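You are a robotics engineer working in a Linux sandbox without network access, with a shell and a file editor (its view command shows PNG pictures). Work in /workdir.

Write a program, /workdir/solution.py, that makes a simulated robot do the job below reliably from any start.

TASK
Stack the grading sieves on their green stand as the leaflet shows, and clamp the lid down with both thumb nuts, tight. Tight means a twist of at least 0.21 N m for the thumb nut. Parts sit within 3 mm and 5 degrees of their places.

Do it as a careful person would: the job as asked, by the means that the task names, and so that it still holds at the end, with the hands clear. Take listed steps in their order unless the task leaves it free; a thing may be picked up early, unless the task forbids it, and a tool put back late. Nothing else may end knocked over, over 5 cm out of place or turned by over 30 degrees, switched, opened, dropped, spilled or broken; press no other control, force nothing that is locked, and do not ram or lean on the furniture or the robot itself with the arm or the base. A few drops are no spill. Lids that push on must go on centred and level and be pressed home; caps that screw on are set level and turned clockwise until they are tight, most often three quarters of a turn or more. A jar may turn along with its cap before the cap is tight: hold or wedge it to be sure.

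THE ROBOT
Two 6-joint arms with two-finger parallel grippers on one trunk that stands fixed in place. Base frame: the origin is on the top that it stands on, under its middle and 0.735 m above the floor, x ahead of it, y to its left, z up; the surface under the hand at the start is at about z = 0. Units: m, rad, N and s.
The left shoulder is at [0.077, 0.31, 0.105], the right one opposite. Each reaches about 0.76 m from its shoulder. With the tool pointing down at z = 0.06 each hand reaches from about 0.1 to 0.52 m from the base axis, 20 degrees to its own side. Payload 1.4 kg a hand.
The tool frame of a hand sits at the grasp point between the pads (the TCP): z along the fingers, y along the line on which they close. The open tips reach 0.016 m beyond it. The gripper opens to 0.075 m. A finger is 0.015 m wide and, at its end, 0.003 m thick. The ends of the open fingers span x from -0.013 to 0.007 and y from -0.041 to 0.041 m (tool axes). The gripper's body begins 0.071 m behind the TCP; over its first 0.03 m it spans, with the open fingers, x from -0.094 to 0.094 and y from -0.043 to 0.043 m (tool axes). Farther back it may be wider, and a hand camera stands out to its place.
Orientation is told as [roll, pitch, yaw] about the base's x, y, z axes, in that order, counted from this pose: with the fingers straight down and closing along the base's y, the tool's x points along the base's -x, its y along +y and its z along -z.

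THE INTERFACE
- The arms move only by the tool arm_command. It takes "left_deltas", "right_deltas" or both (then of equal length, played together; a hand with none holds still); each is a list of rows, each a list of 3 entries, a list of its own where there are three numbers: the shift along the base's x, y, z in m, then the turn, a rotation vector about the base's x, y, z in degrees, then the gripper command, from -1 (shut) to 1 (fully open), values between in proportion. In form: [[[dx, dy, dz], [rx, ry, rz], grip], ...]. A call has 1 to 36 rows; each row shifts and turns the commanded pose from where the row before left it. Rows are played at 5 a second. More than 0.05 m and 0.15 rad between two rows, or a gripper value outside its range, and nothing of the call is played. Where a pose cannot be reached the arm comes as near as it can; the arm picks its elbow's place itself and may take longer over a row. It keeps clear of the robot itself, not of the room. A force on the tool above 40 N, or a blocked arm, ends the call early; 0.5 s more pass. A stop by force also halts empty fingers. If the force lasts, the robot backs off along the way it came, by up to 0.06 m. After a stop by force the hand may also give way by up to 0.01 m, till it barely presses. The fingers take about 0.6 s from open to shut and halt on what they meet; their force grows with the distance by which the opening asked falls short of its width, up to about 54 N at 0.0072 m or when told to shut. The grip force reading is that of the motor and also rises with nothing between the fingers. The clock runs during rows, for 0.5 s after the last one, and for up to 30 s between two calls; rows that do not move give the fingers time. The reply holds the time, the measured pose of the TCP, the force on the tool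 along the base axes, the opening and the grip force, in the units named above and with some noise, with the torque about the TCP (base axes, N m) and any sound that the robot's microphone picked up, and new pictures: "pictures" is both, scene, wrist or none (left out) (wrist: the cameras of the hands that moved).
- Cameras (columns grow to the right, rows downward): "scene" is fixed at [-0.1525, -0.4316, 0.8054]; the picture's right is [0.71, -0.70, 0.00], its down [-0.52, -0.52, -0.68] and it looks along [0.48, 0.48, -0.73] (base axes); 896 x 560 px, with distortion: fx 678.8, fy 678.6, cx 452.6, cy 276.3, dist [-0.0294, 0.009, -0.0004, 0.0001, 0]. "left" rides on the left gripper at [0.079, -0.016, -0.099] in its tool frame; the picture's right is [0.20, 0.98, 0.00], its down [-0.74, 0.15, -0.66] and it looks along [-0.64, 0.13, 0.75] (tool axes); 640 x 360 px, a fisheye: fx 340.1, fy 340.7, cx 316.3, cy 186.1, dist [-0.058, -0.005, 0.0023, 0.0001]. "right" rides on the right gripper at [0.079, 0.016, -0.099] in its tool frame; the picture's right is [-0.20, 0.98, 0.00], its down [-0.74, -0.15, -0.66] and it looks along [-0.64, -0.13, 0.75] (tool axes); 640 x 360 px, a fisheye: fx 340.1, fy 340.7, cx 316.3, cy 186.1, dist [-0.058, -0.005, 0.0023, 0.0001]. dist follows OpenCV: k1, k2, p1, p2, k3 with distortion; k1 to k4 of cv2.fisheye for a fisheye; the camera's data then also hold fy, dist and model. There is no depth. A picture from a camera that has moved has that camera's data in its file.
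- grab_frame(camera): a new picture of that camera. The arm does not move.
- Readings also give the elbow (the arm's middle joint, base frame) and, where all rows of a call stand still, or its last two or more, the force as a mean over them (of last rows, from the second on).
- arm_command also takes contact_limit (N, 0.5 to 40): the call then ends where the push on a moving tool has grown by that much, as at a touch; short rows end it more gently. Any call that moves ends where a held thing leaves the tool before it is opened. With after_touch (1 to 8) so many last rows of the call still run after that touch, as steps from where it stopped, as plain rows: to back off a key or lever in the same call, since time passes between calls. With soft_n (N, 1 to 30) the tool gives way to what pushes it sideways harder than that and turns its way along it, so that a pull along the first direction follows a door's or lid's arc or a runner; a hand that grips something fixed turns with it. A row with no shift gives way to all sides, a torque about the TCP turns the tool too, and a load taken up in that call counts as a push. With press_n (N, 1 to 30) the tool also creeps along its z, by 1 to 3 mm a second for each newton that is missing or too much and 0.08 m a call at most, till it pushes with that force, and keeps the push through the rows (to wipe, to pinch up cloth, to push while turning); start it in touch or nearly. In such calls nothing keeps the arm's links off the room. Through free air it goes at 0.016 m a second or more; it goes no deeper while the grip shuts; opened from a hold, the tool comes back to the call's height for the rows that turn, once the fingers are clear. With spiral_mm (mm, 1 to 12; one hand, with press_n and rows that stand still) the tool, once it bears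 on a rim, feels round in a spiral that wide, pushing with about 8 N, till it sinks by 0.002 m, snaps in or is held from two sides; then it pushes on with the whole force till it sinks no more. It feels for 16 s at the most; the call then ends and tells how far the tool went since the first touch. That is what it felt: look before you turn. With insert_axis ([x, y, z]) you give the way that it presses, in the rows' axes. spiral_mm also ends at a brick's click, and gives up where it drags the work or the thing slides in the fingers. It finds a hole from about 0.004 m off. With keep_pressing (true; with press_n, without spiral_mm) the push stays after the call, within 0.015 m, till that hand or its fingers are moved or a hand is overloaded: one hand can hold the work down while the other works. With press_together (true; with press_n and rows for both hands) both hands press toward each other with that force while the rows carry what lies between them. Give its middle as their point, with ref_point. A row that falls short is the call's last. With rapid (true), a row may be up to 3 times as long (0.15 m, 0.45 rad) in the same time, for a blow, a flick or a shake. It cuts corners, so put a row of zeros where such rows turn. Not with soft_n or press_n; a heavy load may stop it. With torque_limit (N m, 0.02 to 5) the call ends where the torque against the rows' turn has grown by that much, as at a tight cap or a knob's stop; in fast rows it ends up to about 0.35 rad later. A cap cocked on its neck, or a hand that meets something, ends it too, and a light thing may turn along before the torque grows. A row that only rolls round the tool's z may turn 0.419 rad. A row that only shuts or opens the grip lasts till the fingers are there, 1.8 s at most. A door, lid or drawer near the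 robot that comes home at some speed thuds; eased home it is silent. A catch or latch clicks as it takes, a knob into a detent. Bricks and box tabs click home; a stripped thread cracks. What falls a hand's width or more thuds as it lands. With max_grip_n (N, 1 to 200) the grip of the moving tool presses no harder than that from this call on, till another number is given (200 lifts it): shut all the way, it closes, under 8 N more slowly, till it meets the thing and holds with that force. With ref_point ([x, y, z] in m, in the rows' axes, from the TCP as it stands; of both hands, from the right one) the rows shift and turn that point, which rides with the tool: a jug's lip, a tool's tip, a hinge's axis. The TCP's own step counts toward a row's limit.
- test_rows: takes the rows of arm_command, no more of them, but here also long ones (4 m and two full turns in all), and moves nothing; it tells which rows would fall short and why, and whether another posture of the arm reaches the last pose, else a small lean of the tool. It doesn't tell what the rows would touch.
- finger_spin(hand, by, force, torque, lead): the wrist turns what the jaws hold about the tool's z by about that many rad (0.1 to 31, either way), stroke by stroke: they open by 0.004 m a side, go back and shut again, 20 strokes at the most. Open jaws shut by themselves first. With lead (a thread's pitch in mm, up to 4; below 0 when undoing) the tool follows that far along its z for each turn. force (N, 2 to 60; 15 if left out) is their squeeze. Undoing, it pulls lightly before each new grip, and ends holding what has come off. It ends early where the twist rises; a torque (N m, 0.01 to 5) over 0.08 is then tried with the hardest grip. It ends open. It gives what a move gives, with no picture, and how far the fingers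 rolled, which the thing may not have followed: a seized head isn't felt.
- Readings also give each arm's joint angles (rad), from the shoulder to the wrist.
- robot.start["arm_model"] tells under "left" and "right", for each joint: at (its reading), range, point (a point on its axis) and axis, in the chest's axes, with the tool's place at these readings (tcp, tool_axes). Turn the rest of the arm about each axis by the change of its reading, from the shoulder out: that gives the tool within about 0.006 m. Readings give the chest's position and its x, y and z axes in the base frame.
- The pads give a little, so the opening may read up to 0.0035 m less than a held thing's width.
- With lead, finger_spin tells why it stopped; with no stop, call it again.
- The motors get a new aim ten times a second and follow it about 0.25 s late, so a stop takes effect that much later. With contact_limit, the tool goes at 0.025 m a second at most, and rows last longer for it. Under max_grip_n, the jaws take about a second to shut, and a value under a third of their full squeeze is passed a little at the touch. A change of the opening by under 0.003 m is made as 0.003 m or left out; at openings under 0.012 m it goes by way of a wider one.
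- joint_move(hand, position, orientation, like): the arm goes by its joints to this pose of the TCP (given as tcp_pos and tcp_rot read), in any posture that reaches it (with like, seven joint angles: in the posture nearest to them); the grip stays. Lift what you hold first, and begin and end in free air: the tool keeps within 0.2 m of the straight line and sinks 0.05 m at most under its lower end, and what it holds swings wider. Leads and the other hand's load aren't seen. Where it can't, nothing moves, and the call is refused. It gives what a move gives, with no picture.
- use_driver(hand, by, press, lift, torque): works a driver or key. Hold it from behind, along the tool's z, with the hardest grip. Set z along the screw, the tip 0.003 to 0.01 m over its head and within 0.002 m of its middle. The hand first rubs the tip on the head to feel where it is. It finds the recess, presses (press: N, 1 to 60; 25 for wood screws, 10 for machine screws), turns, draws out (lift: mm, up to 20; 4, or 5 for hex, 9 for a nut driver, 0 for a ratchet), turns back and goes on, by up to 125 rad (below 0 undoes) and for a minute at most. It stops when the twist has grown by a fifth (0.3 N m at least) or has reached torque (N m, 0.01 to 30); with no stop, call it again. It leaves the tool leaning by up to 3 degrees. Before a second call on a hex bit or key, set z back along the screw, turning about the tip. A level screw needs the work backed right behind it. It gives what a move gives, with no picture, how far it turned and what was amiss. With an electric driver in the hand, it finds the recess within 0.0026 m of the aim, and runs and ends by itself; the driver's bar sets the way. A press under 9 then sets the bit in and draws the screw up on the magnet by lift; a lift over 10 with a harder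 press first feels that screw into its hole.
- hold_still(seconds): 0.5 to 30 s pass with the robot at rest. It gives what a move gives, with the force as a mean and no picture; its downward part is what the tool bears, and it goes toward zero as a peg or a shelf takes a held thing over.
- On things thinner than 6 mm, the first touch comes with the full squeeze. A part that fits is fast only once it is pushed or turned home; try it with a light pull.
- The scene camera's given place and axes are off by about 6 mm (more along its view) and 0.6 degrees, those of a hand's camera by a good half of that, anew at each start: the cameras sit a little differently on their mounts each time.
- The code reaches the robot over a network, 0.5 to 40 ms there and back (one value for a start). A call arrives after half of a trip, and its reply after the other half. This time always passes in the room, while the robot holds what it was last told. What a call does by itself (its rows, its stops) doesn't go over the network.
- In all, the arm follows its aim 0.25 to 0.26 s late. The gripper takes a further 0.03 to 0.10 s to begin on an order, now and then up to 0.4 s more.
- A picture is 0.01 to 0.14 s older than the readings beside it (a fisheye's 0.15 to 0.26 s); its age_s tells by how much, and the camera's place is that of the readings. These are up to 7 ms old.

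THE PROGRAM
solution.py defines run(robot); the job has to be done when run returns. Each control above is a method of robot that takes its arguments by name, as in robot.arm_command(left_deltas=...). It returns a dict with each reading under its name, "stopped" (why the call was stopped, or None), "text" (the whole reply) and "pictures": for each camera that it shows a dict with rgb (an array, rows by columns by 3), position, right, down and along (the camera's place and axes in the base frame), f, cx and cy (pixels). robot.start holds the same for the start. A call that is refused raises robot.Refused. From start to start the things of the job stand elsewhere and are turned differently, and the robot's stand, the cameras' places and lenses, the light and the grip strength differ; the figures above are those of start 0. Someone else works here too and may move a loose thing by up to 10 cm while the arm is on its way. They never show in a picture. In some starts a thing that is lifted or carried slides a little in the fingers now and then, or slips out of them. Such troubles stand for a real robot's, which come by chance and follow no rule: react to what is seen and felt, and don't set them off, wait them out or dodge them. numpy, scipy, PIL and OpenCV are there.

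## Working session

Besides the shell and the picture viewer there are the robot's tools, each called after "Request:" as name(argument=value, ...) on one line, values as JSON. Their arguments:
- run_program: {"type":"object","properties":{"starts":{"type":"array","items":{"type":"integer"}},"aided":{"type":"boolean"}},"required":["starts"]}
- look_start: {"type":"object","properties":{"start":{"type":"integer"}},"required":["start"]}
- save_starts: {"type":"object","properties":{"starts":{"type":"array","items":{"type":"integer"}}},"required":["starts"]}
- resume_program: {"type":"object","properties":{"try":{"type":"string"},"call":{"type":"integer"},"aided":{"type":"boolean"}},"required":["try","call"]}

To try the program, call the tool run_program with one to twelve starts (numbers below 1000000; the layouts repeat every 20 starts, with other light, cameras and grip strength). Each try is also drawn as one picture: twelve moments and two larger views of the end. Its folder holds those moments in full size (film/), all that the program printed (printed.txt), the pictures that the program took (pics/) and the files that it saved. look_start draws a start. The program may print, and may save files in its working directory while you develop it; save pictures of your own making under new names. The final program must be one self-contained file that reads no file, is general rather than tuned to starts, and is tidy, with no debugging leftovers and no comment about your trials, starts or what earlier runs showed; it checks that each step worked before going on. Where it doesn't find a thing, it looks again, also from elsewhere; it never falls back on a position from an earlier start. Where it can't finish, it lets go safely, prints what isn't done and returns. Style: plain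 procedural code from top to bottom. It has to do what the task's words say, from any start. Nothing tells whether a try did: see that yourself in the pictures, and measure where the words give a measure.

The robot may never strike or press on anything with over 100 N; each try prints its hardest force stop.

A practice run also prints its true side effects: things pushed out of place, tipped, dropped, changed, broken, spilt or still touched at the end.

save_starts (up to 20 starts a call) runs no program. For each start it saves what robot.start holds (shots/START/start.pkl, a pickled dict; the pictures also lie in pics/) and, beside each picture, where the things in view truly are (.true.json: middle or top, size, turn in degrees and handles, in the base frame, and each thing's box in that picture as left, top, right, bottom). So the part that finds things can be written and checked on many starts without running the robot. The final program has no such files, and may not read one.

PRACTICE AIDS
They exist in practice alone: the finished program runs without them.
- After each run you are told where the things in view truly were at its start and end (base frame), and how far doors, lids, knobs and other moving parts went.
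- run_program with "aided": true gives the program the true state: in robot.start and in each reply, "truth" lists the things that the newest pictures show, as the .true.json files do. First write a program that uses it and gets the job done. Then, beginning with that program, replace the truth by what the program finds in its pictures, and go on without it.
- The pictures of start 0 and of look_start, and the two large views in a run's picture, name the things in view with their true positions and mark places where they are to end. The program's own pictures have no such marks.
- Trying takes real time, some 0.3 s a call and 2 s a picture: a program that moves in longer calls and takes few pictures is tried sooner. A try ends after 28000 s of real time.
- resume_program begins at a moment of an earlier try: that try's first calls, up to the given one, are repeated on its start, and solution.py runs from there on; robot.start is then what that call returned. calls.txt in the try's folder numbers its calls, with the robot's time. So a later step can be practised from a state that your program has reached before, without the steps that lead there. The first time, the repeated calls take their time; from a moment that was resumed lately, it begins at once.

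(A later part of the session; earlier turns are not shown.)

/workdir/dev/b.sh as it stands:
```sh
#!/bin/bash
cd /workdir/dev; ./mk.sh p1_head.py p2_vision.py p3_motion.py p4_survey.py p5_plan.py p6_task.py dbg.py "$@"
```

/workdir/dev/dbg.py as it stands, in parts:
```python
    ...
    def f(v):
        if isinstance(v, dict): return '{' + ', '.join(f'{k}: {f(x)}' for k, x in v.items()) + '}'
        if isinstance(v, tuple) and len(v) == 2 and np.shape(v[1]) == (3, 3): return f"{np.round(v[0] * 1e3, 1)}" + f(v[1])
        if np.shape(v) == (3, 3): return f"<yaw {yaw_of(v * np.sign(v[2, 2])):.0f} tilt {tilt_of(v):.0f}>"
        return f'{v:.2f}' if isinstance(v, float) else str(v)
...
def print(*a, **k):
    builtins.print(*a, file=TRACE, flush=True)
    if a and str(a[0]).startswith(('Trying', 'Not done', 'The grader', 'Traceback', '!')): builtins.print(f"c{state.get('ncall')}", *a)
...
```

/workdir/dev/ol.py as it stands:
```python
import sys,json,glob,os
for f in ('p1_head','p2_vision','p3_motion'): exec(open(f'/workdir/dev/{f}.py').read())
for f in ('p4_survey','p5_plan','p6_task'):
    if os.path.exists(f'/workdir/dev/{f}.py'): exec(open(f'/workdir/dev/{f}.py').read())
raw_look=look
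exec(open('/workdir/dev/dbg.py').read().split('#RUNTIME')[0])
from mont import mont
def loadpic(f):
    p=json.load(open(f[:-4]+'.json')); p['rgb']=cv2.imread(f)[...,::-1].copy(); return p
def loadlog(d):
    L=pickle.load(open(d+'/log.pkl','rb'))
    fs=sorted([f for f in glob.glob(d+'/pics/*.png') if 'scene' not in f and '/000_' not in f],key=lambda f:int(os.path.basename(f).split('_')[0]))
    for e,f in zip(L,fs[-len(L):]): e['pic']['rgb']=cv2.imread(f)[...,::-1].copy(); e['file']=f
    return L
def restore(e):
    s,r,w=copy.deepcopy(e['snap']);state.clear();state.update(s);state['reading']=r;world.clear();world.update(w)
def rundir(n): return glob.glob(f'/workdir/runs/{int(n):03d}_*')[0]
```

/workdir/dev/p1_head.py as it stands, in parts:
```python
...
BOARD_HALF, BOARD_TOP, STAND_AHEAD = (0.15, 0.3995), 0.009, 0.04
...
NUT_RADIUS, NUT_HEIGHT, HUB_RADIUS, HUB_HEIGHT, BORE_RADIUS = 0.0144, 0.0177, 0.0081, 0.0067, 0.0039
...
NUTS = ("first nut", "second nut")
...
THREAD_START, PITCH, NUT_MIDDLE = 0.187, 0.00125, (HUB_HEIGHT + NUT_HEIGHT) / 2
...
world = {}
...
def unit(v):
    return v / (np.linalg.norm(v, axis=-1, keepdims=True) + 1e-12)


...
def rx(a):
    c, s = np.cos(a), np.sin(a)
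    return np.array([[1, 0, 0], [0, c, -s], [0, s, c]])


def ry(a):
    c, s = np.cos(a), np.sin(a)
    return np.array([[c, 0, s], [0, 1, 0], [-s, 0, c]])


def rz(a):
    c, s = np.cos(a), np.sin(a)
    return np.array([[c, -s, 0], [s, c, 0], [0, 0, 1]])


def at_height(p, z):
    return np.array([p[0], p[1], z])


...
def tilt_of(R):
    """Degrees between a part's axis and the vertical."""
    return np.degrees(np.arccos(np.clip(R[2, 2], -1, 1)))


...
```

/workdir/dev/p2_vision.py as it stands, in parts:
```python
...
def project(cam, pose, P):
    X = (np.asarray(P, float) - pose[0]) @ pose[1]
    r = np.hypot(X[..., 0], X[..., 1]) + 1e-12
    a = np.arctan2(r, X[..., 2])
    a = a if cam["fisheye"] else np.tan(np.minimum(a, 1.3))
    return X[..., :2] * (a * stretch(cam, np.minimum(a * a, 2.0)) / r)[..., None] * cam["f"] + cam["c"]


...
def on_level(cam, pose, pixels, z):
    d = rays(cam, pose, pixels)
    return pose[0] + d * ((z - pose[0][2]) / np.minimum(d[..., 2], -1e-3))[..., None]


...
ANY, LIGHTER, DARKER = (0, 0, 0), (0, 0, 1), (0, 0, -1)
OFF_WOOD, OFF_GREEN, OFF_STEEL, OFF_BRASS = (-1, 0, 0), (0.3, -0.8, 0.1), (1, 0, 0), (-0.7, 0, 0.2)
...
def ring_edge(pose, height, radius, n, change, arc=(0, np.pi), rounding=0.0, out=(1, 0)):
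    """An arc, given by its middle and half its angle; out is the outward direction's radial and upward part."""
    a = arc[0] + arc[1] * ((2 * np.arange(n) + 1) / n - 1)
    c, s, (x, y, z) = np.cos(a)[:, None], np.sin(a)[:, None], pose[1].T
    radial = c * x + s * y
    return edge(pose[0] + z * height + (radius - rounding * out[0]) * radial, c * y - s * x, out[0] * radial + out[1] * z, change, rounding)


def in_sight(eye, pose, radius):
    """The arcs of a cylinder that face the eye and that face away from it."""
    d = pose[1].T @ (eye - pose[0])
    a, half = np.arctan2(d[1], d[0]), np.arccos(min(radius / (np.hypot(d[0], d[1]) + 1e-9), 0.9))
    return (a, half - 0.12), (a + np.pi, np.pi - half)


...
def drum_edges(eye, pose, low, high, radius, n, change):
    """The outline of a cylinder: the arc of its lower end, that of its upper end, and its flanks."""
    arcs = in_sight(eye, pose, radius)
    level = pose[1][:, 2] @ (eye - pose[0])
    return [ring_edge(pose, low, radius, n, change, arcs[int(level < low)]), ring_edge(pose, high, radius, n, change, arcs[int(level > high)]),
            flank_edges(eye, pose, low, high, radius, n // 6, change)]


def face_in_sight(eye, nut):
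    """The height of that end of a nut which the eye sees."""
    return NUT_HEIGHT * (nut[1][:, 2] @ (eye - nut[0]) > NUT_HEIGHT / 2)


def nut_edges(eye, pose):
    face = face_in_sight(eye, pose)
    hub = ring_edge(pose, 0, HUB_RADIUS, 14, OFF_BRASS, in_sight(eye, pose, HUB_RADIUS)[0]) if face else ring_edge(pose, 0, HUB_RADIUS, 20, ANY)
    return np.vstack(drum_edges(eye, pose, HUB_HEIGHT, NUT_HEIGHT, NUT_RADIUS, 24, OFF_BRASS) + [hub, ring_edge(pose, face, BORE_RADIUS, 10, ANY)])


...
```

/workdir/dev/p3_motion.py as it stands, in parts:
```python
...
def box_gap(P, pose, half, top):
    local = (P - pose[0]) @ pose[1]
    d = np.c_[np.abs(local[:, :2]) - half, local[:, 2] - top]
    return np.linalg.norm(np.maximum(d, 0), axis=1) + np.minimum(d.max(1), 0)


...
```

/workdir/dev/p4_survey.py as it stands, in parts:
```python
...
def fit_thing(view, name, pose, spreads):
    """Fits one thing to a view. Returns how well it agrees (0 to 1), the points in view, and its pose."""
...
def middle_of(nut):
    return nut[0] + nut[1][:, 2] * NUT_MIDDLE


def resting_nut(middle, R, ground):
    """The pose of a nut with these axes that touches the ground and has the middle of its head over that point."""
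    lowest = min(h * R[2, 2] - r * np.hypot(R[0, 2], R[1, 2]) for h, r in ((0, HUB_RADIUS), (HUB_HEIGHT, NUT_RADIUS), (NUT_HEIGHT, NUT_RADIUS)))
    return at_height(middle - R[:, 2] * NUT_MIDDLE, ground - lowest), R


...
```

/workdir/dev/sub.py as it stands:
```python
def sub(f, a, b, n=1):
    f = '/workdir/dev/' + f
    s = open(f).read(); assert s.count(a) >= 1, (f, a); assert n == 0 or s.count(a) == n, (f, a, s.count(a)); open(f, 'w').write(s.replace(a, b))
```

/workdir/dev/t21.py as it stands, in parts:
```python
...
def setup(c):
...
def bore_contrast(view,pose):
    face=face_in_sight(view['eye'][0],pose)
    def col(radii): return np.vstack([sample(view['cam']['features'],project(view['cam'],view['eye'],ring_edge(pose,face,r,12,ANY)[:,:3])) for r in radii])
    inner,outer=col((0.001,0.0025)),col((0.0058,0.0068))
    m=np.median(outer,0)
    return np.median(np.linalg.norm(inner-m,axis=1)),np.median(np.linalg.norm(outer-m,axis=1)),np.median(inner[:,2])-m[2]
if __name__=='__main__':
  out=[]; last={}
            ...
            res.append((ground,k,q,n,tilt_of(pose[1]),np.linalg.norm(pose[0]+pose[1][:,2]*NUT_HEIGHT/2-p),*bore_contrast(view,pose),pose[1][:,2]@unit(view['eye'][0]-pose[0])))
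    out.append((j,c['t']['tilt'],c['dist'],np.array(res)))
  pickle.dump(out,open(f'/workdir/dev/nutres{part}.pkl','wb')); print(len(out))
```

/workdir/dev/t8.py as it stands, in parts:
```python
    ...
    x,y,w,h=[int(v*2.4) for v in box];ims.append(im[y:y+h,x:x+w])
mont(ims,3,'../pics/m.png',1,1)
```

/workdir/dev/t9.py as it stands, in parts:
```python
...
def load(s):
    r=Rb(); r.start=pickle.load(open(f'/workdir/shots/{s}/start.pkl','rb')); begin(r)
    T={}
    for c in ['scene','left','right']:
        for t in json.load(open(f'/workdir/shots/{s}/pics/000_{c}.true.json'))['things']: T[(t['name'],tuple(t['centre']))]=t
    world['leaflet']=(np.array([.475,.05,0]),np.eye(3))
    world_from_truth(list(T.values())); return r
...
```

```bash
cd /workdir/dev && cat > t22.py <<'E'
import pickle,numpy as np
np.set_printoptions(precision=2,suppress=True,linewidth=200)
out=pickle.load(open('nutres0.pkl','rb'))+pickle.load(open('nutres1.pkl','rb'))
cases=pickle.load(open('nutcases.pkl','rb'))
def ev(f,verbose=False):
    bad=0;margins=[];qs=[]
    for j,tilt,dist,r in out:
        if not len(r): continue
        s=f(r); ok=(np.abs(r[:,4]-tilt)<17)&(r[:,5]<0.009)
        b=s.argmax(); qs.append(s[b])
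        margins.append((s[ok].max() if ok.any() else 0)-s[~ok].max())
        if not ok[b]:
            bad+=1
            if verbose: print(cases[j]['d'][-12:],cases[j]['i'],tilt,round(dist,2),'chosen',r[b]*[1e3,1,1,1,1,1e3,1,1,1,1],'right',(r[ok][s[ok].argmax()]*[1e3,1,1,1,1,1e3,1,1,1,1] if ok.any() else None))
    print(bad,len(margins),'margin pct',np.percentile(margins,[2,5,10,25,50]),'q',np.percentile(qs,[2,10,50]))
base=lambda r: r[:,2]*(r[:,3]>15)+0.04*(r[:,1]==0)
ev(base)
for w in (0.1,0.2,0.4):
  for c in (0.3,0.6):
    print(w,c,end=' '); ev(lambda r: base(r)+w*np.clip(r[:,6]-r[:,7],0,c)/c*(r[:,3]>15))
for w in (0.1,0.2,0.4):
    print('dark',w,end=' '); ev(lambda r: base(r)+w*np.clip(-r[:,8],0,.5)/.5*(r[:,3]>15))
ev(lambda r: base(r)+0.2*np.clip(r[:,6]-r[:,7],0,.3)/.3*(r[:,3]>15),True)
E
python3 t22.py
```

```text
34 200 margin pct [-0.55 -0.34 -0.12  0.07  0.21] q [0.56 0.65 0.84]
0.1 0.3 31 200 margin pct [-0.61 -0.35 -0.1   0.12  0.29] q [0.6  0.69 0.94]
0.1 0.6 30 200 margin pct [-0.58 -0.36 -0.1   0.11  0.29] q [0.58 0.67 0.94]
0.2 0.3 31 200 margin pct [-0.67 -0.38 -0.12  0.16  0.34] q [0.64 0.72 1.04]
0.2 0.6 29 200 margin pct [-0.61 -0.36 -0.12  0.17  0.36] q [0.61 0.7  1.03]
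0.4 0.3 34 200 margin pct [-0.8  -0.46 -0.15  0.19  0.39] q [0.69 0.8  1.24]
0.4 0.6 28 200 margin pct [-0.69 -0.38 -0.13  0.2   0.46] q [0.64 0.73 1.23]
dark 0.1 31 200 margin pct [-0.55 -0.31 -0.13  0.11  0.29] q [0.58 0.68 0.94]
dark 0.2 32 200 margin pct [-0.58 -0.3  -0.17  0.16  0.35] q [0.6  0.73 1.04]
dark 0.4 32 200 margin pct [-0.76 -0.37 -0.24  0.19  0.42] q [0.7  0.81 1.23]
s/020_start3 67 0 0.17 chosen [ 9.   19.    0.71 73.   96.24  6.07  0.58  0.51  0.27  0.68] right [ 9.    0.    0.32 48.    3.31  8.26  0.09  0.36  0.    0.78]
/023_start21 20 0 0.31 chosen [ 9.    9.    0.52 51.   40.41 15.51  0.59  0.34 -0.52 -0.21] right None
/023_start24 44 0 0.27 chosen [ 9.   11.    0.6  54.   42.71 11.15  0.31  0.24 -0.19 -0.06] right [ 9.    0.    0.43 58.    6.71  8.16  0.11  0.14  0.06  0.33]
/023_start27 65 49 0.14 chosen [ 0.    0.    0.45 70.   10.48 26.53  0.26  0.16  0.22  0.26] right None
/023_start30 24 0 0.3 chosen [ 9.   11.    0.6  42.   47.49  9.15  0.39  0.19 -0.37  0.14] right None
/023_start32 27 0 0.2 chosen [  9.    18.     0.73  74.   100.44   5.98   0.55   0.22   0.37   0.67] right [ 9.    0.    0.35 54.    3.94  7.51  0.08  0.28 -0.    0.71]
/023_start32 44 9 0.22 chosen [ 0.    2.    0.74 53.   48.54  5.57  0.03  0.11  0.01 -0.25] right [ 0.    0.    0.57 54.    3.13  1.57  0.27  0.36 -0.04  0.57]
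/023_start32 89 9 0.2 chosen [ 0.    2.    0.77 53.   49.54  5.15  0.08  0.14  0.08 -0.26] right [ 0.    0.    0.69 46.    1.73  1.37  0.38  0.43 -0.01  0.59]
/023_start33 11 90 0.29 chosen [ 0.    8.    0.76 58.   48.6  10.29  0.49  0.27  0.48  0.71] right None
/023_start33 12 90 0.28 chosen [  0.     1.     0.55  52.   177.21  30.02   0.47   0.29   0.44  -0.28] right None
/023_start33 62 90 0.14 chosen [ 0.   10.    0.3  65.   41.34 31.28  0.43  0.31  0.35 -0.04] right None
/023_start33 67 90 0.17 chosen [ 9.    6.    0.71 64.   55.01  7.79  0.62  0.23  0.6   0.96] right [ 9.   20.    0.65 84.   95.67  1.09  1.01  0.11 -0.84 -0.69]
s/020_start4 13 0 0.3 chosen [ 9.    2.    0.59 47.   44.22 10.83  0.36  0.29 -0.32 -0.06] right [ 9.    0.    0.49 51.    7.07  7.66  0.1   0.05  0.01  0.37]
s/020_start4 14 0 0.29 chosen [ 9.   11.    0.54 56.   40.95 11.87  0.62  0.4  -0.4  -0.32] right [ 9.    0.    0.48 54.    6.35  8.74  0.17  0.17  0.11  0.35]
s/020_start4 15 0 0.3 chosen [ 9.   11.    0.6  55.   49.84 10.75  0.67  0.39 -0.43 -0.37] right [ 9.    0.    0.5  52.    6.28  7.54  0.06  0.05 -0.01  0.36]
/023_start24 9 0 0.3 chosen [ 9.    2.    0.6  49.   42.78 11.09  0.3   0.23 -0.24 -0.03] right [ 9.    0.    0.49 52.    8.45  8.15  0.09  0.08  0.    0.37]
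/023_start24 42 0 0.27 chosen [ 9.   11.    0.61 52.   41.91 10.67  0.27  0.27 -0.09 -0.06] right [ 9.    0.    0.45 57.    7.84  7.89  0.08  0.15  0.06  0.34]
/023_start24 43 0 0.26 chosen [ 9.   11.    0.57 54.   40.91 10.23  0.23  0.3  -0.02 -0.09] right [ 9.    0.    0.44 55.    3.75  8.03  0.12  0.19  0.11  0.28]
/023_start26 43 0 0.16 chosen [ 9.   18.    0.68 73.   96.39  5.84  0.5   0.45  0.43  0.68] right [ 9.    0.    0.37 49.    5.64  7.3   0.12  0.2  -0.01  0.79]
/023_start29 10 50 0.28 chosen [ 0.    2.    0.7  46.   43.9   9.62  0.33  0.21 -0.09 -0.22] right [ 9.    9.    0.51 58.   51.16  8.6   0.57  0.36  0.56  0.4 ]
/023_start29 26 50 0.31 chosen [ 9.    3.    0.62 46.   40.14  9.28  0.62  0.29  0.61 -0.03] right [ 9.    8.    0.56 55.   54.13  8.93  0.53  0.49  0.52  0.7 ]
/023_start29 27 50 0.29 chosen [ 0.    2.    0.47 56.   56.45 23.58  0.6   0.26  0.59 -0.55] right [ 9.    3.    0.42 52.   45.    8.27  0.66  0.28  0.64 -0.09]
/023_start29 28 50 0.31 chosen [ 0.    0.    0.77 43.    8.02 13.35  0.23  0.45 -0.03  0.45] right [ 9.    6.    0.41 51.   48.97  8.9   0.4   0.6  -0.27  0.92]
/023_start29 44 49 0.19 chosen [ 0.    3.    0.59 60.   41.27 15.41  0.75  0.27  0.74 -0.  ] right [ 9.    8.    0.42 74.   46.17  8.73  0.63  0.39  0.52  0.66]
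/023_start30 8 0 0.28 chosen [ 9.    8.    0.54 59.   43.86  7.47  0.47  0.12 -0.45  0.37] right [ 9.    0.    0.49 60.    1.52  5.59  0.47  0.03 -0.46  0.49]
/023_start30 9 0 0.26 chosen [ 9.   11.    0.58 63.   48.11 12.24  0.8   0.4  -0.45 -0.37] right None
/023_start30 10 0 0.28 chosen [ 9.    8.    0.56 59.   40.94  7.46  0.58  0.11 -0.58  0.42] right [ 9.    0.    0.47 61.    4.86  4.11  0.96  0.04 -0.95  0.55]
/023_start32 42 9 0.22 chosen [ 0.    2.    0.74 49.   51.87  5.5   0.04  0.11 -0.   -0.28] right [ 0.    0.    0.62 50.    2.99  1.4   0.24  0.38 -0.05  0.6 ]
/023_start33 27 0 0.3 chosen [ 9.   10.    0.73 53.   46.61 10.55  0.3   0.4  -0.08 -0.3 ] right [ 9.    0.    0.46 53.    6.76  8.51  0.1   0.04 -0.03  0.39]
/023_start33 68 90 0.14 chosen [ 9.    5.    0.67 57.   49.68  7.48  0.56  0.22  0.55  0.99] right [ 9.   20.    0.64 86.   95.48  0.83  0.77  0.07 -0.6  -0.77]
/023_start37 39 0 0.26 chosen [ 9.   14.    0.45 65.   91.55 10.23  0.58  0.22 -0.14 -0.51] right [ 9.    0.    0.15 58.    4.15  7.16  0.35  0.32 -0.31  0.55]
31 200 margin pct [-0.67 -0.38 -0.12  0.16  0.34] q [0.64 0.72 1.04]
```

```bash
cd /workdir/dev && cat > t23.py <<'E'
exec(open('/workdir/dev/t21.py').read().split("if __name__")[0])
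want=[('020_start3',67),('023_start32',27),('023_start32',44),('023_start26',43),('023_start33',62),('023_start33',67),('023_start33',68),('023_start29',44),('023_start27',65),('023_start24',44),('023_start37',39),('023_start33',27)]
ims=[]
out=pickle.load(open('nutres0.pkl','rb'))+pickle.load(open('nutres1.pkl','rb'))
for j,*_ in out:
    c=cases[j]
    if (c['d'].split('/')[-1],c['i']) not in want: continue
    view,p=setup(c); u=project(view['cam'],view['eye'],p)
    im=cv2.resize(cv2.getRectSubPix(view['cam']['rgb'][...,::-1].copy(),(130,130),tuple(map(float,u))),None,fx=2.6,fy=2.6,interpolation=cv2.INTER_CUBIC)
    cv2.circle(im,(169,169),3,(0,0,255),-1); cv2.putText(im,f"{c['d'][-7:]} {c['i']} tilt {c['t']['tilt']} z{c['t']['centre'][2]}",(3,15),0,.5,(0,255,255),1)
    ims.append(im)
while len(ims)%5: ims.append(0*ims[0])
cv2.imwrite('../pics/m.png',np.vstack([np.hstack(ims[i:i+5]) for i in range(0,len(ims),5)]))
E
python3 t23.py
```

```text
(no output)
```

View /workdir/pics/m.png

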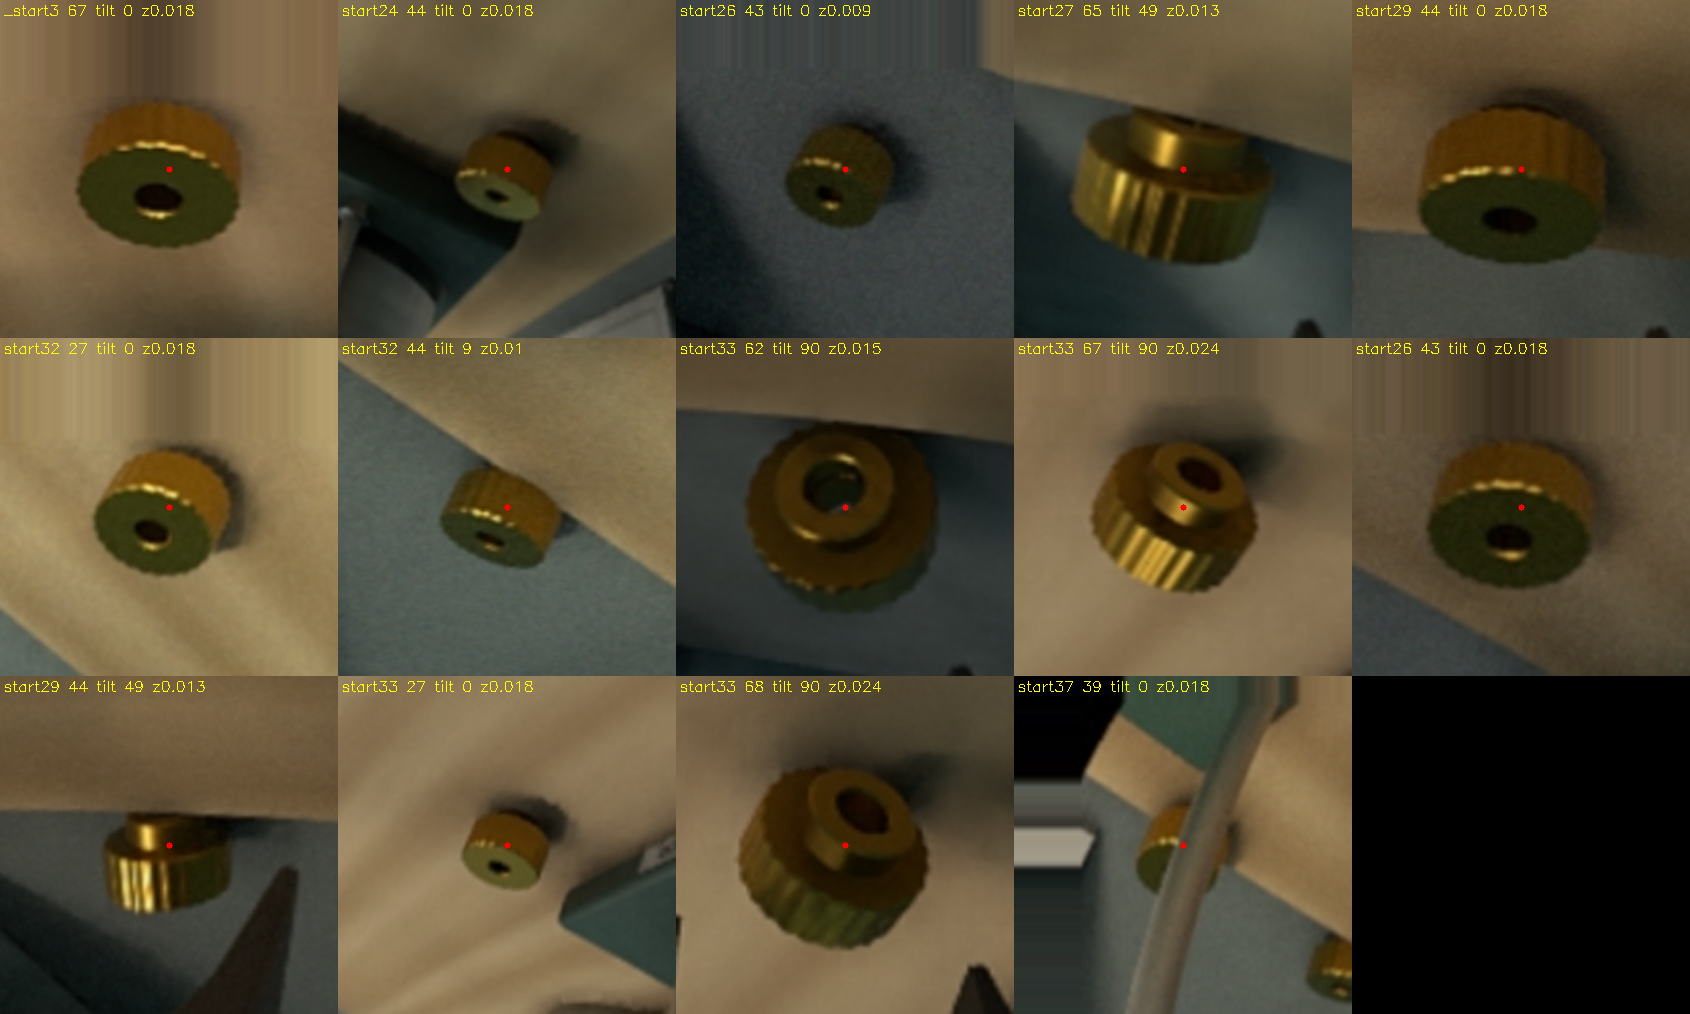

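```bash
cd /workdir/dev && python3 - <<'E'
from sub import sub
sub('p2_vision.py','''    face = face_in_sight(eye, pose)
    hub = ring_edge(pose, 0, HUB_RADIUS, 14, OFF_BRASS, in_sight(eye, pose, HUB_RADIUS)[0]) if face else ring_edge(pose, 0, HUB_RADIUS, 20, ANY)
    return np.vstack(drum_edges(eye, pose, HUB_HEIGHT, NUT_HEIGHT, NUT_RADIUS, 24, OFF_BRASS) + [hub, ring_edge(pose, face, BORE_RADIUS, 10, ANY)])
''','''    face, near = face_in_sight(eye, pose), in_sight(eye, pose, NUT_RADIUS)[0]
    hub = ring_edge(pose, 0, HUB_RADIUS, 14, OFF_BRASS, near) if face else ring_edge(pose, 0, HUB_RADIUS, 20, ANY)
    return np.vstack(drum_edges(eye, pose, HUB_HEIGHT, NUT_HEIGHT, NUT_RADIUS, 24, OFF_BRASS)
                     + [hub, ring_edge(pose, face, BORE_RADIUS, 10, ANY), ring_edge(pose, max(face, HUB_HEIGHT), NUT_RADIUS, 14, ANY, near)])
''')
s=open('t21.py').read()
a=s.index("    res=[]\n"); b=s.index("    out.append")
s=s[:a]+'''    res=[]
    for stage in (0,1):
      best_=(-1,None)
      for ground in (0,BOARD_TOP):
        middle=on_level(view['cam'],view['eye'],px,ground+NUT_MIDDLE)
        g=box_gap(at_height(middle,0)[None],world['board'],BOARD_HALF,1)[0]
        if (g<-0.008 and ground==0) or (g>0.015 and ground>0): continue
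        axes = [np.eye(3), rx(np.pi)] + [rz(yaw) @ ry(tilt) for tilt in (0.88, np.pi / 2) for yaw in np.arange(0, 6.2, np.pi / 5)]
        for k,R in enumerate(axes):
            if stage==0 and k%3: continue
            sp=(0.006,0.003)[stage]
            q,n,pose=fit_thing(view,NUTS[0],resting_nut(middle,R,ground),[sp,sp,0.001,0.12,0.12,0])
            if q*n>best_[0]: best_=q*n,pose
            res.append((ground,k,q,n,tilt_of(pose[1]),np.linalg.norm(pose[0]+pose[1][:,2]*NUT_HEIGHT/2-p),*bore_contrast(view,pose),pose[1][:,2]@unit(view['eye'][0]-pose[0])))
      px=project(view['cam'],view['eye'],middle_of(best_[1]))
'''+s[b:]
open('t21.py','w').write(s)
E
(time python3 t21.py 0) 2>&1 | tail -5 & (python3 t21.py 1 | tail -2); wait; python3 t22.py
```

```text
100
100

real	2m47.184s
user	2m49.524s
sys	0m0.848s
17 200 margin pct [-0.14 -0.04  0.02  0.14  0.2 ] q [0.65 0.73 0.87]
0.1 0.3 13 200 margin pct [-0.1  -0.04  0.02  0.19  0.28] q [0.68 0.78 0.97]
0.1 0.6 13 200 margin pct [-0.11 -0.04  0.03  0.22  0.28] q [0.68 0.76 0.96]
0.2 0.3 12 200 margin pct [-0.1  -0.04  0.03  0.23  0.34] q [0.69 0.87 1.07]
0.2 0.6 12 200 margin pct [-0.1  -0.04  0.03  0.26  0.36] q [0.69 0.8  1.06]
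0.4 0.3 16 200 margin pct [-0.22 -0.07  0.02  0.24  0.4 ] q [0.72 1.02 1.27]
0.4 0.6 13 200 margin pct [-0.14 -0.04  0.04  0.26  0.45] q [0.69 0.94 1.26]
dark 0.1 14 200 margin pct [-0.15 -0.04  0.02  0.2   0.29] q [0.69 0.79 0.96]
dark 0.2 12 200 margin pct [-0.12 -0.04  0.03  0.24  0.36] q [0.69 0.85 1.06]
dark 0.4 17 200 margin pct [-0.16 -0.05  0.02  0.26  0.42] q [0.75 0.99 1.26]
/023_start25 50 0 0.25 chosen [ 0.    0.    0.76 52.    3.07 17.31  1.02  0.04 -1.01  0.54] right [ 9.    0.    0.72 76.    1.93  2.64  1.03  0.04 -1.02  0.5 ]
/023_start33 62 90 0.14 chosen [  0.    12.     0.33 100.    86.81  23.64   0.47   0.27   0.38  -0.9 ] right None
/023_start33 67 90 0.17 chosen [ 9.    6.    0.68 78.   54.09  7.51  0.66  0.24  0.64  0.96] right [ 9.   20.    0.61 96.   93.35  0.8   1.    0.1  -0.84 -0.66]
/023_start25 47 0 0.3 chosen [ 0.    0.    0.83 46.    1.21 18.22  0.84  0.05 -0.84  0.51] right [ 9.    0.    0.76 68.    0.94  1.6   0.83  0.04 -0.83  0.48]
/023_start25 48 0 0.25 chosen [ 0.    0.    0.77 53.    3.63 16.79  1.15  0.06 -1.11  0.56] right [ 9.    0.    0.69 75.    2.91  1.7   1.11  0.05 -1.07  0.52]
/023_start25 49 0 0.23 chosen [ 0.    0.    0.74 51.    3.36 21.    0.82  0.03 -0.81  0.46] right [ 9.    0.    0.7  67.    1.2   2.12  0.85  0.03 -0.84  0.41]
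/023_start29 26 50 0.31 chosen [ 0.    0.    0.72 56.    9.7  12.63  0.2   0.41  0.06  0.43] right [ 0.    3.    0.62 60.   52.25  7.47  0.56  0.38 -0.12 -0.18]
/023_start29 27 50 0.29 chosen [ 0.    2.    0.79 54.   45.12  9.12  0.16  0.24 -0.06 -0.37] right [ 9.    9.    0.43 62.   45.9   8.42  0.53  0.38  0.53  0.25]
/023_start29 28 50 0.31 chosen [ 0.    0.    0.72 55.    9.15 13.85  0.22  0.45 -0.03  0.45] right [ 0.    3.    0.6  55.   45.48  5.48  0.34  0.41 -0.15 -0.07]
/023_start29 44 49 0.19 chosen [ 0.    3.    0.56 71.   42.64 14.93  0.77  0.24  0.76  0.  ] right [ 9.    6.    0.43 72.   52.26  8.91  0.49  0.67 -0.44  0.95]
/023_start33 68 90 0.14 chosen [ 9.    5.    0.69 54.   49.21  7.17  0.48  0.24  0.46  0.99] right [  9.    20.     0.59 100.    93.31   0.46   0.79   0.07  -0.61  -0.74]
/023_start37 39 0 0.26 chosen [ 0.   15.    0.61 57.   90.3  11.58  0.12  0.22 -0.07 -0.03] right [ 9.    0.    0.47 73.    2.14  1.73  0.1   0.1  -0.    0.61]
12 200 margin pct [-0.1  -0.04  0.03  0.23  0.34] q [0.69 0.87 1.07]
```

```bash
cd /workdir/dev && python3 - <<'E'
exec(open('t22.py').read().split('base=')[0])
for e in (0,0.3,0.5,1):
  for w in (0,0.15,0.3):
    f=lambda r: (r[:,2]+w*np.clip(-r[:,8],0,.6)/.6+0.04*(r[:,1]==0))*(r[:,3]/np.maximum(r[:,3].max(),1))**e*(r[:,3]>15)
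    print(e,w,end=' '); ev(f)
e,w=0.5,0.15
ev(lambda r: (r[:,2]+w*np.clip(-r[:,8],0,.6)/.6+0.04*(r[:,1]==0))*(r[:,3]/np.maximum(r[:,3].max(),1))**e*(r[:,3]>15),True)
E
```

```text
0 0 17 200 margin pct [-0.14 -0.04  0.02  0.14  0.2 ] q [0.65 0.73 0.87]
0 0.15 13 200 margin pct [-0.15 -0.04  0.04  0.22  0.33] q [0.69 0.81 1.01]
0 0.3 14 200 margin pct [-0.13 -0.04  0.02  0.26  0.42] q [0.7  0.88 1.16]
0.3 0 10 200 margin pct [-0.12  0.    0.05  0.14  0.19] q [0.6  0.67 0.82]
0.3 0.15 8 200 margin pct [-0.12  0.03  0.08  0.21  0.31] q [0.65 0.75 0.95]
0.3 0.3 8 200 margin pct [-0.11  0.03  0.08  0.24  0.42] q [0.67 0.82 1.1 ]
0.5 0 8 200 margin pct [-0.1   0.01  0.06  0.13  0.17] q [0.58 0.63 0.79]
0.5 0.15 7 200 margin pct [-0.1   0.04  0.08  0.2   0.29] q [0.62 0.72 0.93]
0.5 0.3 9 200 margin pct [-0.12  0.04  0.09  0.23  0.4 ] q [0.64 0.78 1.06]
1 0 10 200 margin pct [-0.09  0.01  0.04  0.09  0.14] q [0.51 0.58 0.74]
1 0.15 9 200 margin pct [-0.08  0.01  0.07  0.18  0.25] q [0.54 0.62 0.87]
1 0.3 13 200 margin pct [-0.15 -0.03  0.07  0.21  0.35] q [0.6  0.67 1.  ]
/023_start29 45 49 0.21 chosen [ 9.    2.    0.66 73.   37.34 11.04  0.11  0.13 -0.11 -0.01] right [ 0.    2.    0.64 73.   44.8   5.98  0.27  0.26 -0.22 -0.1 ]
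/023_start33 62 90 0.14 chosen [ 0.    3.    0.37 83.   48.39 28.44  0.2   0.38 -0.01 -0.24] right None
/023_start29 26 50 0.31 chosen [ 0.    2.    0.75 55.   37.99 11.41  0.24  0.28 -0.2  -0.15] right [ 0.    3.    0.62 60.   52.25  7.47  0.56  0.38 -0.12 -0.18]
/023_start29 27 50 0.29 chosen [ 0.    2.    0.79 54.   45.12  9.12  0.16  0.24 -0.06 -0.37] right [ 9.    3.    0.44 64.   52.37  8.74  0.44  0.45 -0.37 -0.17]
/023_start29 28 50 0.31 chosen [ 0.    2.    0.75 57.   38.83  9.94  0.3   0.31 -0.26 -0.17] right [ 0.    3.    0.6  55.   45.48  5.48  0.34  0.41 -0.15 -0.07]
/023_start29 44 49 0.19 chosen [ 0.    0.    0.66 76.   14.76 13.77  0.48  0.53 -0.05  0.47] right [ 9.    6.    0.43 72.   52.26  8.91  0.49  0.67 -0.44  0.95]
/023_start37 39 0 0.26 chosen [ 0.   15.    0.61 57.   90.3  11.58  0.12  0.22 -0.07 -0.03] right [ 9.    0.    0.47 73.    2.14  1.73  0.1   0.1  -0.    0.61]
7 200 margin pct [-0.1   0.04  0.08  0.2   0.29] q [0.62 0.72 0.93]
```

```bash
cd /workdir/runs && for d in 023_*; do echo -n "$d: "; grep -E "^   (sieve|lid) " $d/trace.txt | awk '{printf "%s %s/%s; ", $2,$3,$4}' | cut -c1-330; echo; done; grep -v "^   look" 023_start37/trace.txt | head -50 | cut -c1-150
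```

```text
023_start21: pan 0.70/111; coarse 0.67/141; fine 0.14/142; medium 0.42/151; fine 0.35/135; lid 0.81/171; fine 0.59/136; medium 0.67/156; lid 0.77/165; 

023_start22: pan 0.53/108; pan 0.27/109; fine 0.20/141; lid 0.46/177; fine 0.72/144; pan 0.51/108; lid 0.46/171; medium 0.63/156; pan 0.63/120; lid 0.34/152; lid 0.84/167; coarse 0.73/152; 

023_start24: pan 0.72/115; coarse 0.67/141; fine 0.16/144; fine 0.55/135; lid 0.79/175; medium 0.54/156; 

023_start25: coarse 0.78/140; pan 0.30/104; lid 0.86/149; fine 0.68/138; pan 0.62/102; medium 0.62/91; fine 0.62/156; 

023_start26: pan 0.62/105; coarse 0.69/136; fine 0.17/136; fine 0.56/129; medium 0.44/145; lid 0.36/156; lid 0.34/132; medium 0.61/141; lid 0.37/71; lid 0.34/130; lid 0.74/137; 

023_start27: pan 0.66/105; coarse 0.72/136; fine 0.16/138; lid 0.80/151; fine 0.63/131; medium 0.61/60; 

023_start28: pan 0.71/105; coarse 0.71/134; fine 0.18/137; fine 0.22/128; lid 0.61/148; fine 0.62/128; lid 0.82/148; medium 0.63/156; fine 0.65/147; lid 0.79/151; 

023_start29: medium 0.67/145; coarse 0.66/130; fine 0.14/137; fine 0.48/123; pan 0.40/90; pan 0.35/103; pan 0.35/104; pan 0.25/109; lid 0.44/95; pan 0.69/104; fine 0.49/122; fine 0.11/137; fine 0.19/138; lid 0.41/117; fine 0.50/123; fine 0.14/137; fine 0.20/137; lid 0.40/116; fine 0.13/149; lid 0.73/147; fine 0.19/153; fine 0.67/156; 

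023_start30: pan 0.66/115; coarse 0.70/143; fine 0.18/145; fine 0.58/140; lid 0.76/181; medium 0.74/150; 

023_start32: pan 0.70/113; coarse 0.69/138; fine 0.22/143; fine 0.61/132; lid 0.81/173; medium 0.55/154; 

023_start33: pan 0.68/110; fine 0.17/141; coarse 0.66/136; medium 0.39/151; lid 0.78/168; fine 0.61/134; medium 0.68/134; 

023_start37: coarse 0.66/95; medium 0.55/106; fine 0.17/98; pan 0.61/64; lid 0.42/74; fine 0.17/100; lid 0.35/66; fine 0.13/150; lid 0.36/154; fine 0.23/153; fine 0.21/115; lid 0.31/82; fine 0.17/128; lid 0.70/126; fine 0.13/99; fine 0.13/136; fine 0.14/114; fine 0.17/93; fine 0.21/155; fine 0.11/156; fine 0.20/92; fine 0.13/149; fine 0.16/1

   sieve coarse 0.66 95 [263.3 232.3   9. ]<yaw 0 tilt 0>
   sieve medium 0.55 106 [ 295.2 -258.2    9. ]<yaw 0 tilt 0>
   sieve fine 0.17 98 [321.5  37.7  26.2]<yaw 0 tilt 0>
   sieve pan 0.61 64 [331.  369.1   9. ]<yaw 0 tilt 0>
   lid lid 0.42 74 [257.8 -93.6   9. ]<yaw 43 tilt 0>
   nut (0.48, 50) 0.83 16 [434.8 148.1  15.8]<yaw 72 tilt 50>
>> find c4 t10.4 pan
>> find c4 t10.4 fine
   sieve fine 0.17 100 [349.   -9.6  26.2]<yaw 0 tilt 0>
   lid lid 0.35 66 [261.3  40.4   9. ]<yaw 32 tilt 0>
>> look_at c4 t10.4
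   sieve fine 0.13 150 [311.9  13.6  26.2]<yaw 0 tilt 0>
   lid lid 0.36 154 [356.2  68.9  26.2]<yaw 127 tilt 0>
   nut (0.51, 8) 0.51 25 [446.5 229.2   9.3]<yaw -0 tilt 8>
>> look_at c7 t20.4
   sieve fine 0.23 153 [318.8  81.5  26.2]<yaw 0 tilt 0>
   sieve fine 0.21 115 [410.7  32.1   9. ]<yaw 0 tilt 0>
   lid lid 0.31 82 [488.1 212.4   0. ]<yaw 43 tilt 0>
>> look_at c11 t29.9
   sieve fine 0.17 128 [318.5  78.2  26.2]<yaw 0 tilt 0>
   lid lid 0.70 126 [ 392.8 -150.3    9. ]<yaw 101 tilt 0>
   nut (0.53, 44) 0.54 33 [435.6 253.1  14.8]<yaw -1 tilt 44>
>> look_at c13 t35.5
>> look_at c15 t43.3
   sieve fine 0.13 99 [326.   60.9  26.2]<yaw 0 tilt 0>
   nut (0.19, 50) 0.60 23 [705.3  -6.1   7. ]<yaw -71 tilt 50>
>> look_at c17 t49.9
   sieve fine 0.13 136 [335.7 159.7   9. ]<yaw 0 tilt 0>
>> look_at c22 t69.6
   sieve fine 0.14 114 [312.6  17.   26.2]<yaw 0 tilt 0>
>> look_at c24 t76.0
   sieve fine 0.17 93 [330.1  73.3  26.2]<yaw 0 tilt 0>
   sieve fine 0.21 155 [390.5  -3.4  26.2]<yaw 0 tilt 0>
>> look_at c27 t86.9
   sieve fine 0.11 156 [333.3  23.5  26.2]<yaw 0 tilt 0>
   sieve fine 0.20 92 [300.9 146.    9. ]<yaw 0 tilt 0>
>> look_at c31 t96.3
>> look_at c35 t113.3
>> look_at c38 t124.1
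>> look_at c42 t130.9
>> look_at c45 t137.2
>> look_at c47 t140.9
>> look_at c50 t150.1
>> look_at c53 t156.5
Trying again: the fine is nowhere to be seen.
>> recover c56 t160.9
>> find c56 t160.9 fine
>> look_at c56 t160.9
   sieve fine 0.13 149 [311.4  12.6  26.2]<yaw 0 tilt 0>
>> look_at c58 t165.5
```

```bash
cd /workdir/runs && for d in 02[0-3]_*; do grep -H -B3 -A1 -E "STOP|has slipped|SOUND" $d/trace.txt 2>/dev/null | sed 's/trace.txt//' | cut -c1-110,200-300 ; done | head -90
```

```text
023_start21/-   look43 c174 l ok d [-0.4 -0.7  1.7] [-0.1 -0.3  0. ] sd [0.3 0.3 0.2] board:52/0.94 plate:38/037/0.59 lid:192/0.97 | lid [399.4 -72.7   8.6] tilt 0.7
023_start21/-   look44 c177 l ok d [-0.7 -1.2  0.2] [ 0.  -0.1 -0.2] sd [0.3 0.3 0.2] board:51/0.98 plate:40/001/0.96 | lid [399.5 -72.6   8.5] tilt 0.6
023_start21/-   look45 c182 l ok d [ 0.5  0.9 -0.1] [-0. -0.  0.] sd [0.2 0.2 0.2] board:33/0.97 plate:39/0.950.59 lid:191/0.96 | lid [394.9 -65.8  60. ] tilt 1.7
023_start21/:   STOP arm_command stopped in row 5 (left hand): the held thing left the tool; the commanded pos
023_start21/-Trying again: the left arm did not get there (stopped in row 5 (left hand): the held thing left t
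023_start25/->> pick c47 t78.4 fine
023_start25/-   look12 c49 l ok d [ 1.8 -1.9  2.2] [-0.8 -0.1 -0.6] sd [0.4 0.5 0.3] board:62/0.87 plate:77/0.  8.9] tilt 0.3
023_start25/-   look13 c52 l ok d [ 0.8 -0.3 -0.2] [ 0.  -0.   0.1] sd [0.4 0.4 0.3] board:45/0.96 plate:52/0. 8.6] tilt 0.4
023_start25/:   STOP arm_command stopped in row 6 (left hand): the held thing left the tool; the commanded pos
023_start25/-Trying again: the left arm did not get there (stopped in row 6 (left hand): the held thing left t
023_start28/-   look69 c433 l ok d [ 0.2 -0.2 -0.3] [ 0.  0. -0.] sd [0.5 0.3 0.2] board:67/1.00 plate:3/1.00 
023_start28/-   look70 c442 l ok d [-1.3 -0.4 -0.1] [-0.   0.1 -0.1] sd [0.5 0.5 0.3] board:70/1.00 plate:3/1.
023_start28/-   look71 c443 l ok d [-0.1 -0.2 -0.1] [ 0.1 -0.  -0.1] sd [0.5 0.5 0.3] board:70/1.00 plate:3/1.
023_start28/:Trying again: the lid has slipped.
023_start28/->> recover c443 t559.0
023_start30/->> pick c198 t293.3 first nut
023_start30/-   look41 c200 l ok d [-0.8  0.3  0.1] [-0.1  0.2  0.1] sd [0.5 0.7 0.2] board:62/1.00 plate:21/0
023_start30/-   look42 c203 l ok d [0.2 0.8 0. ] [-0.  0.  0.] sd [0.7 0.6 0.2] board:55/1.00 plate:26/0.81 fi
023_start30/:   STOP arm_command stopped in row 6 (left hand): the held thing left the tool; the commanded pos
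023_start30/-Trying again: the left arm did not get there (stopped in row 6 (left hand): the held thing left t
023_start33/-   look62 c264 l ok d [-1.2  0.4  1.4] [ 0.1 -0.7 -0.1] sd [1.1 1.5 0.6] board:45/0.98 plate:16/1
023_start33/-   look63 c274 l ok d [-0.3  0.1  0.2] [-0.1 -0.1  0. ] sd [1.2 1.7 0.8] board:37/1.00 plate:9/1.
023_start33/-   look64 c275 l ok d [-0.1  0.   0.1] [-0. -0. -0.] sd [1.2 1.7 0.8] board:37/1.00 plate:9/1.00 
023_start33/:Trying again: the second nut has slipped.
023_start33/->> recover c275 t462.0
```

```bash
cd /workdir/runs && python3 - <<'E'
import glob,re
for d in sorted(glob.glob('023_*')):
    L=open(d+'/trace.txt').read().split('\n'); cur=None; out={}
    for i,l in enumerate(L):
        m=re.match(r'>> (stack|start_nut|put_down) c\d+ t[\d.]+ (.*)',l)
        if m: cur=m.group(2) if m.group(1)!='put_down' else None; last=m.group(2) if cur else last
        if l.startswith('>> insert'): cur=last
        if 'h/miss/sag' in l and cur:
            h=l.split()[-1].split('/')[0]
            m=re.search(r'\| [a-z ]+ \[ *([-\d.]+) +([-\d.]+) +([-\d.]+) *\] tilt ([\d.]+)',L[i+1])
            seat={'pan':27,'fine':61,'medium':95,'coarse':129,'lid':163}.get(cur,187)
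            z=float(m.group(3))-seat if m else 99
            out.setdefault(cur,[]).append(h+(f'>{z:.1f}/{m.group(4)}' if z<8 else ''))
    print(d[-2:],' | '.join(k[:3]+' '+' '.join(v[:8]) for k,v in out.items()))
E
```

```text
21 pan 0.1>0.7/0.8 | fin 0.3>0.8/0.5 | med 0.9>1.1/0.4 | coa 0.7>1.3/0.8 | lid 0.2>1.2/0.8 | fir 6.0 5.8 -0.4>0.1/0.8 | sec 0.3>0.6/0.8
22 pan 0.2>0.3/0.1 | fin 0.8>0.8/0.8 | med 0.9>1.2/1.0 | coa 0.0>0.8/0.7 | lid 0.6>1.2/1.1 | fir 5.3 5.7 -0.7>-0.2/0.3 | sec 6.8 7.0 7.5 7.1 7.5 1.1>0.4/0.4
24 pan 0.0>0.5/0.3 | fin 0.4>0.7/0.5 | med 0.4>1.2/0.7 | coa 1.3>1.5/0.9 | lid 0.9>1.5/1.2 | fir -0.3>-0.1/0.2 | sec 0.3>0.2/0.1
25 pan -0.2>0.1/0.5 | fin 0.1>0.6/0.3 | med -1.6>-0.5/0.2 | coa -0.7>-0.6/1.0 | lid 0.9>1.5/1.0 | fir -0.8>-0.2/0.4 | sec 0.2>0.1/1.1
26 pan 0.3>0.5/0.4 | fin 0.4>0.6/0.4 | med 0.6>1.6/1.4 | coa -0.2>0.5/0.8 | lid 0.8>1.2/0.6 | fir 5.8 5.5 5.9 5.5 5.4 5.4 -0.8>-0.6/0.4 | sec 0.5>0.5/0.4
27 pan 0.0>0.4/0.3 | fin 0.0>0.4/0.5 | med 0.1>0.4/0.8 | coa -0.7>1.1/1.1 | lid -0.1>-0.1/0.7 | fir 6.1 5.9 -0.2>-0.1/0.5 | sec 2.8>3.3/1.5 2.9>3.3/0.7 3.1>3.4/0.2 3.3>3.2/0.9 2.9>3.3/1.3 2.8>3.3/1.0 -2.5>-2.6/0.8
28 pan -0.2>0.4/0.5 | fin -0.6>0.4/0.4 | med 0.4>0.4/0.6 | coa 0.4>1.0/0.8 | lid 0.6>2.5/0.7 19.8 3.1>3.2/1.1 3.3>3.4/1.1 3.7>3.7/0.9 20.7 20.6 2.4>2.8/0.8 | fir 6.1 6.0 -0.3>0.3/0.5 | sec -0.0>0.4/0.5
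29 pan -0.0>0.3/0.5 | fin 0.2>0.5/0.5 | med 0.6>1.0/0.7 | coa -0.6>0.3/0.7 | lid 1.3>2.1/0.8 | fir -0.8>-0.1/0.1 | sec 6.9 6.4 7.3 6.6 7.3 0.8>0.7/0.8
30 pan 0.4>0.7/0.5 | fin 0.2>0.7/0.7 | med 1.2>1.6/0.9 | coa -0.1>0.4/0.7 | lid 0.2>0.3/0.7 | fir 0.1>0.3/0.2 | sec 6.4 0.4>0.1/0.4
32 pan 0.4>0.8/0.4 | fin 0.5>0.6/0.3 | med 0.7>1.5/0.7 | coa 0.7>1.0/0.7 | lid 1.3>1.4/0.9 | fir 6.8 6.3 6.3 0.8>0.4/0.5 | sec -3.5>-3.1/0.9
33 pan 0.4>0.6/0.7 | fin 0.2>0.3/0.4 | med 0.1>0.6/0.9 | coa 0.9>1.4/1.2 | lid 1.1>1.6/0.6 | fir 0.5>0.6/0.2 | sec 0.3>0.2/0.3
37 
```

```bash
cd /workdir/runs && for s in 21 22 24 25 26 28 29 30 32 33; do echo "== $s $(grep -m1 -A0 'lower' 023_start$s/trace.txt | awk '{print $NF}')"; grep -E "^   (tighten|run) " 023_start$s/trace.txt | sed -E 's/ lag.*//; s/ +/ /g; s/\[ ?0\. 0\. /[/; s/ nut//; s/0\././g' | awk '/^ run/{printf "%s ",$4; r=1; next} {if(r)print ""; r=0; print}' | sed 's/ tighten//'; done
```

```text
== 21 55.9
185.58 183.86 182.32 18.68 179.84 185.45 183.84 182.15 18.48 18.08 
 second [.05 .03 .02 .07 .17 .2 .21 .28 .32 .33 .45 .53] .03
 first [.23 .21 .22 .26 .24 .28 .34 .4 ] .03
 second [.4 .58] .03
== 22 55.5
185.73 184.11 182.69 181.30 179.71 185.20 183.39 181.79 18.08 
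 second [.01 . -.01 .04 -.01 .02 .01 .04 .05 .07] .03
 second [.03 .09 .07 .12 .15 .2 .24 .27 .27 .34 .44] .03
 first [.21 .21 .31 .29 .33 .21 .38 .43] .03
 second [.76 .43] .03
== 24 59.3
185.31 183.57 181.88 18.28 179.90 185.60 183.91 182.27 18.66 179.97 
 second [.28 .43 .53] .03
 first [.11 .25 .28 .17 .2 .31 .26 .33 .35 .33 .39 .73] .03
 second [.37 .39] .03
== 25 51.0
185.56 183.70 182.14 18.49 179.99 185.49 183.83 182.19 18.52 18.11 
 second [.05 .01 .02 .05 .05 .07 .13 .2 .31 .44] .03
 second [.2 .37 .45] .03
 first [.04 .07 .13 .2 .16 .21 .2 .19 .22 .19 .24 .23 .2 ] .03
 first [.2 .25 .42 .36] .03
 second [.46 .34 .4 .48] .03
== 26 51.0
185.97 184.45 183.06 181.29 179.77 185.65 183.86 182.23 18.66 179.97 
 second [.39 .32 .34 .18 .36 .51] .03
 first [.17 .15 .19 .29 .34 .42 .47] .03
 second [.53 .41] .03
== 28 56.8
185.47 183.83 182.16 18.58 179.79 185.59 183.93 182.38 18.82 18.12 179.99 
 second [.13 .25 .33 .46 .57] .03
 first [.13 .22 .25 .34 .39 .5 ] .03
 second [.52 .59] .03
== 29 52.1
185.83 184.52 182.84 181.60 18.06 185.46 183.72 182.05 18.34 179.88 
 second [.02 .09 .04 .12 .07 .14 .25 .26 .55 .43] .03
 first [.21 .12 .21 .31 .28 .31 .35 .38] .03
 second [.48 .5 ] .03
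== 30 52.1
185.70 184.24 182.74 181.41 179.76 185.31 183.65 182.04 18.40 18.04 
 second [.09 .02 .05 .13 .17 .19 .32 .41 .48] .03
 first [.24 .18 .31 .37 .38] .03
 second [.32 .34 .26 .29 .44 .58] .03
== 32 50.9
185.57 183.85 182.16 18.42 18.12 18.12 182.85 181.16 18.62 179.96 
 second [.02 .04 .04 .05 .05 .07 .06 . .07 .05] .03
 second [.01 . .05 .04 .04 .06 .04 .06 .03 .06] .03
 second [.05 .07 .07 .13 .1 .15 .16 .16 .13 .18] .03
 second [.09 .14 .24 .11 .16 .12 .16 .22 .2 .22 .2 .2 .19 .17] .03
 second [.28 .23 .22 .21 .3 .29 .24 .36 .34 .23 .26 .49 .63] .03
 first [.42 .34] .03
 second [.75 .56] .03
== 33 50.9
185.76 184.17 182.47 18.88 179.60 185.38 183.77 182.24 18.73 18.14 179.97 
 second [.28 .4 .51] .03
 first [.13 .14 .35 .42] .03
 second [.33 .18 .27 .41 .55] .03
```

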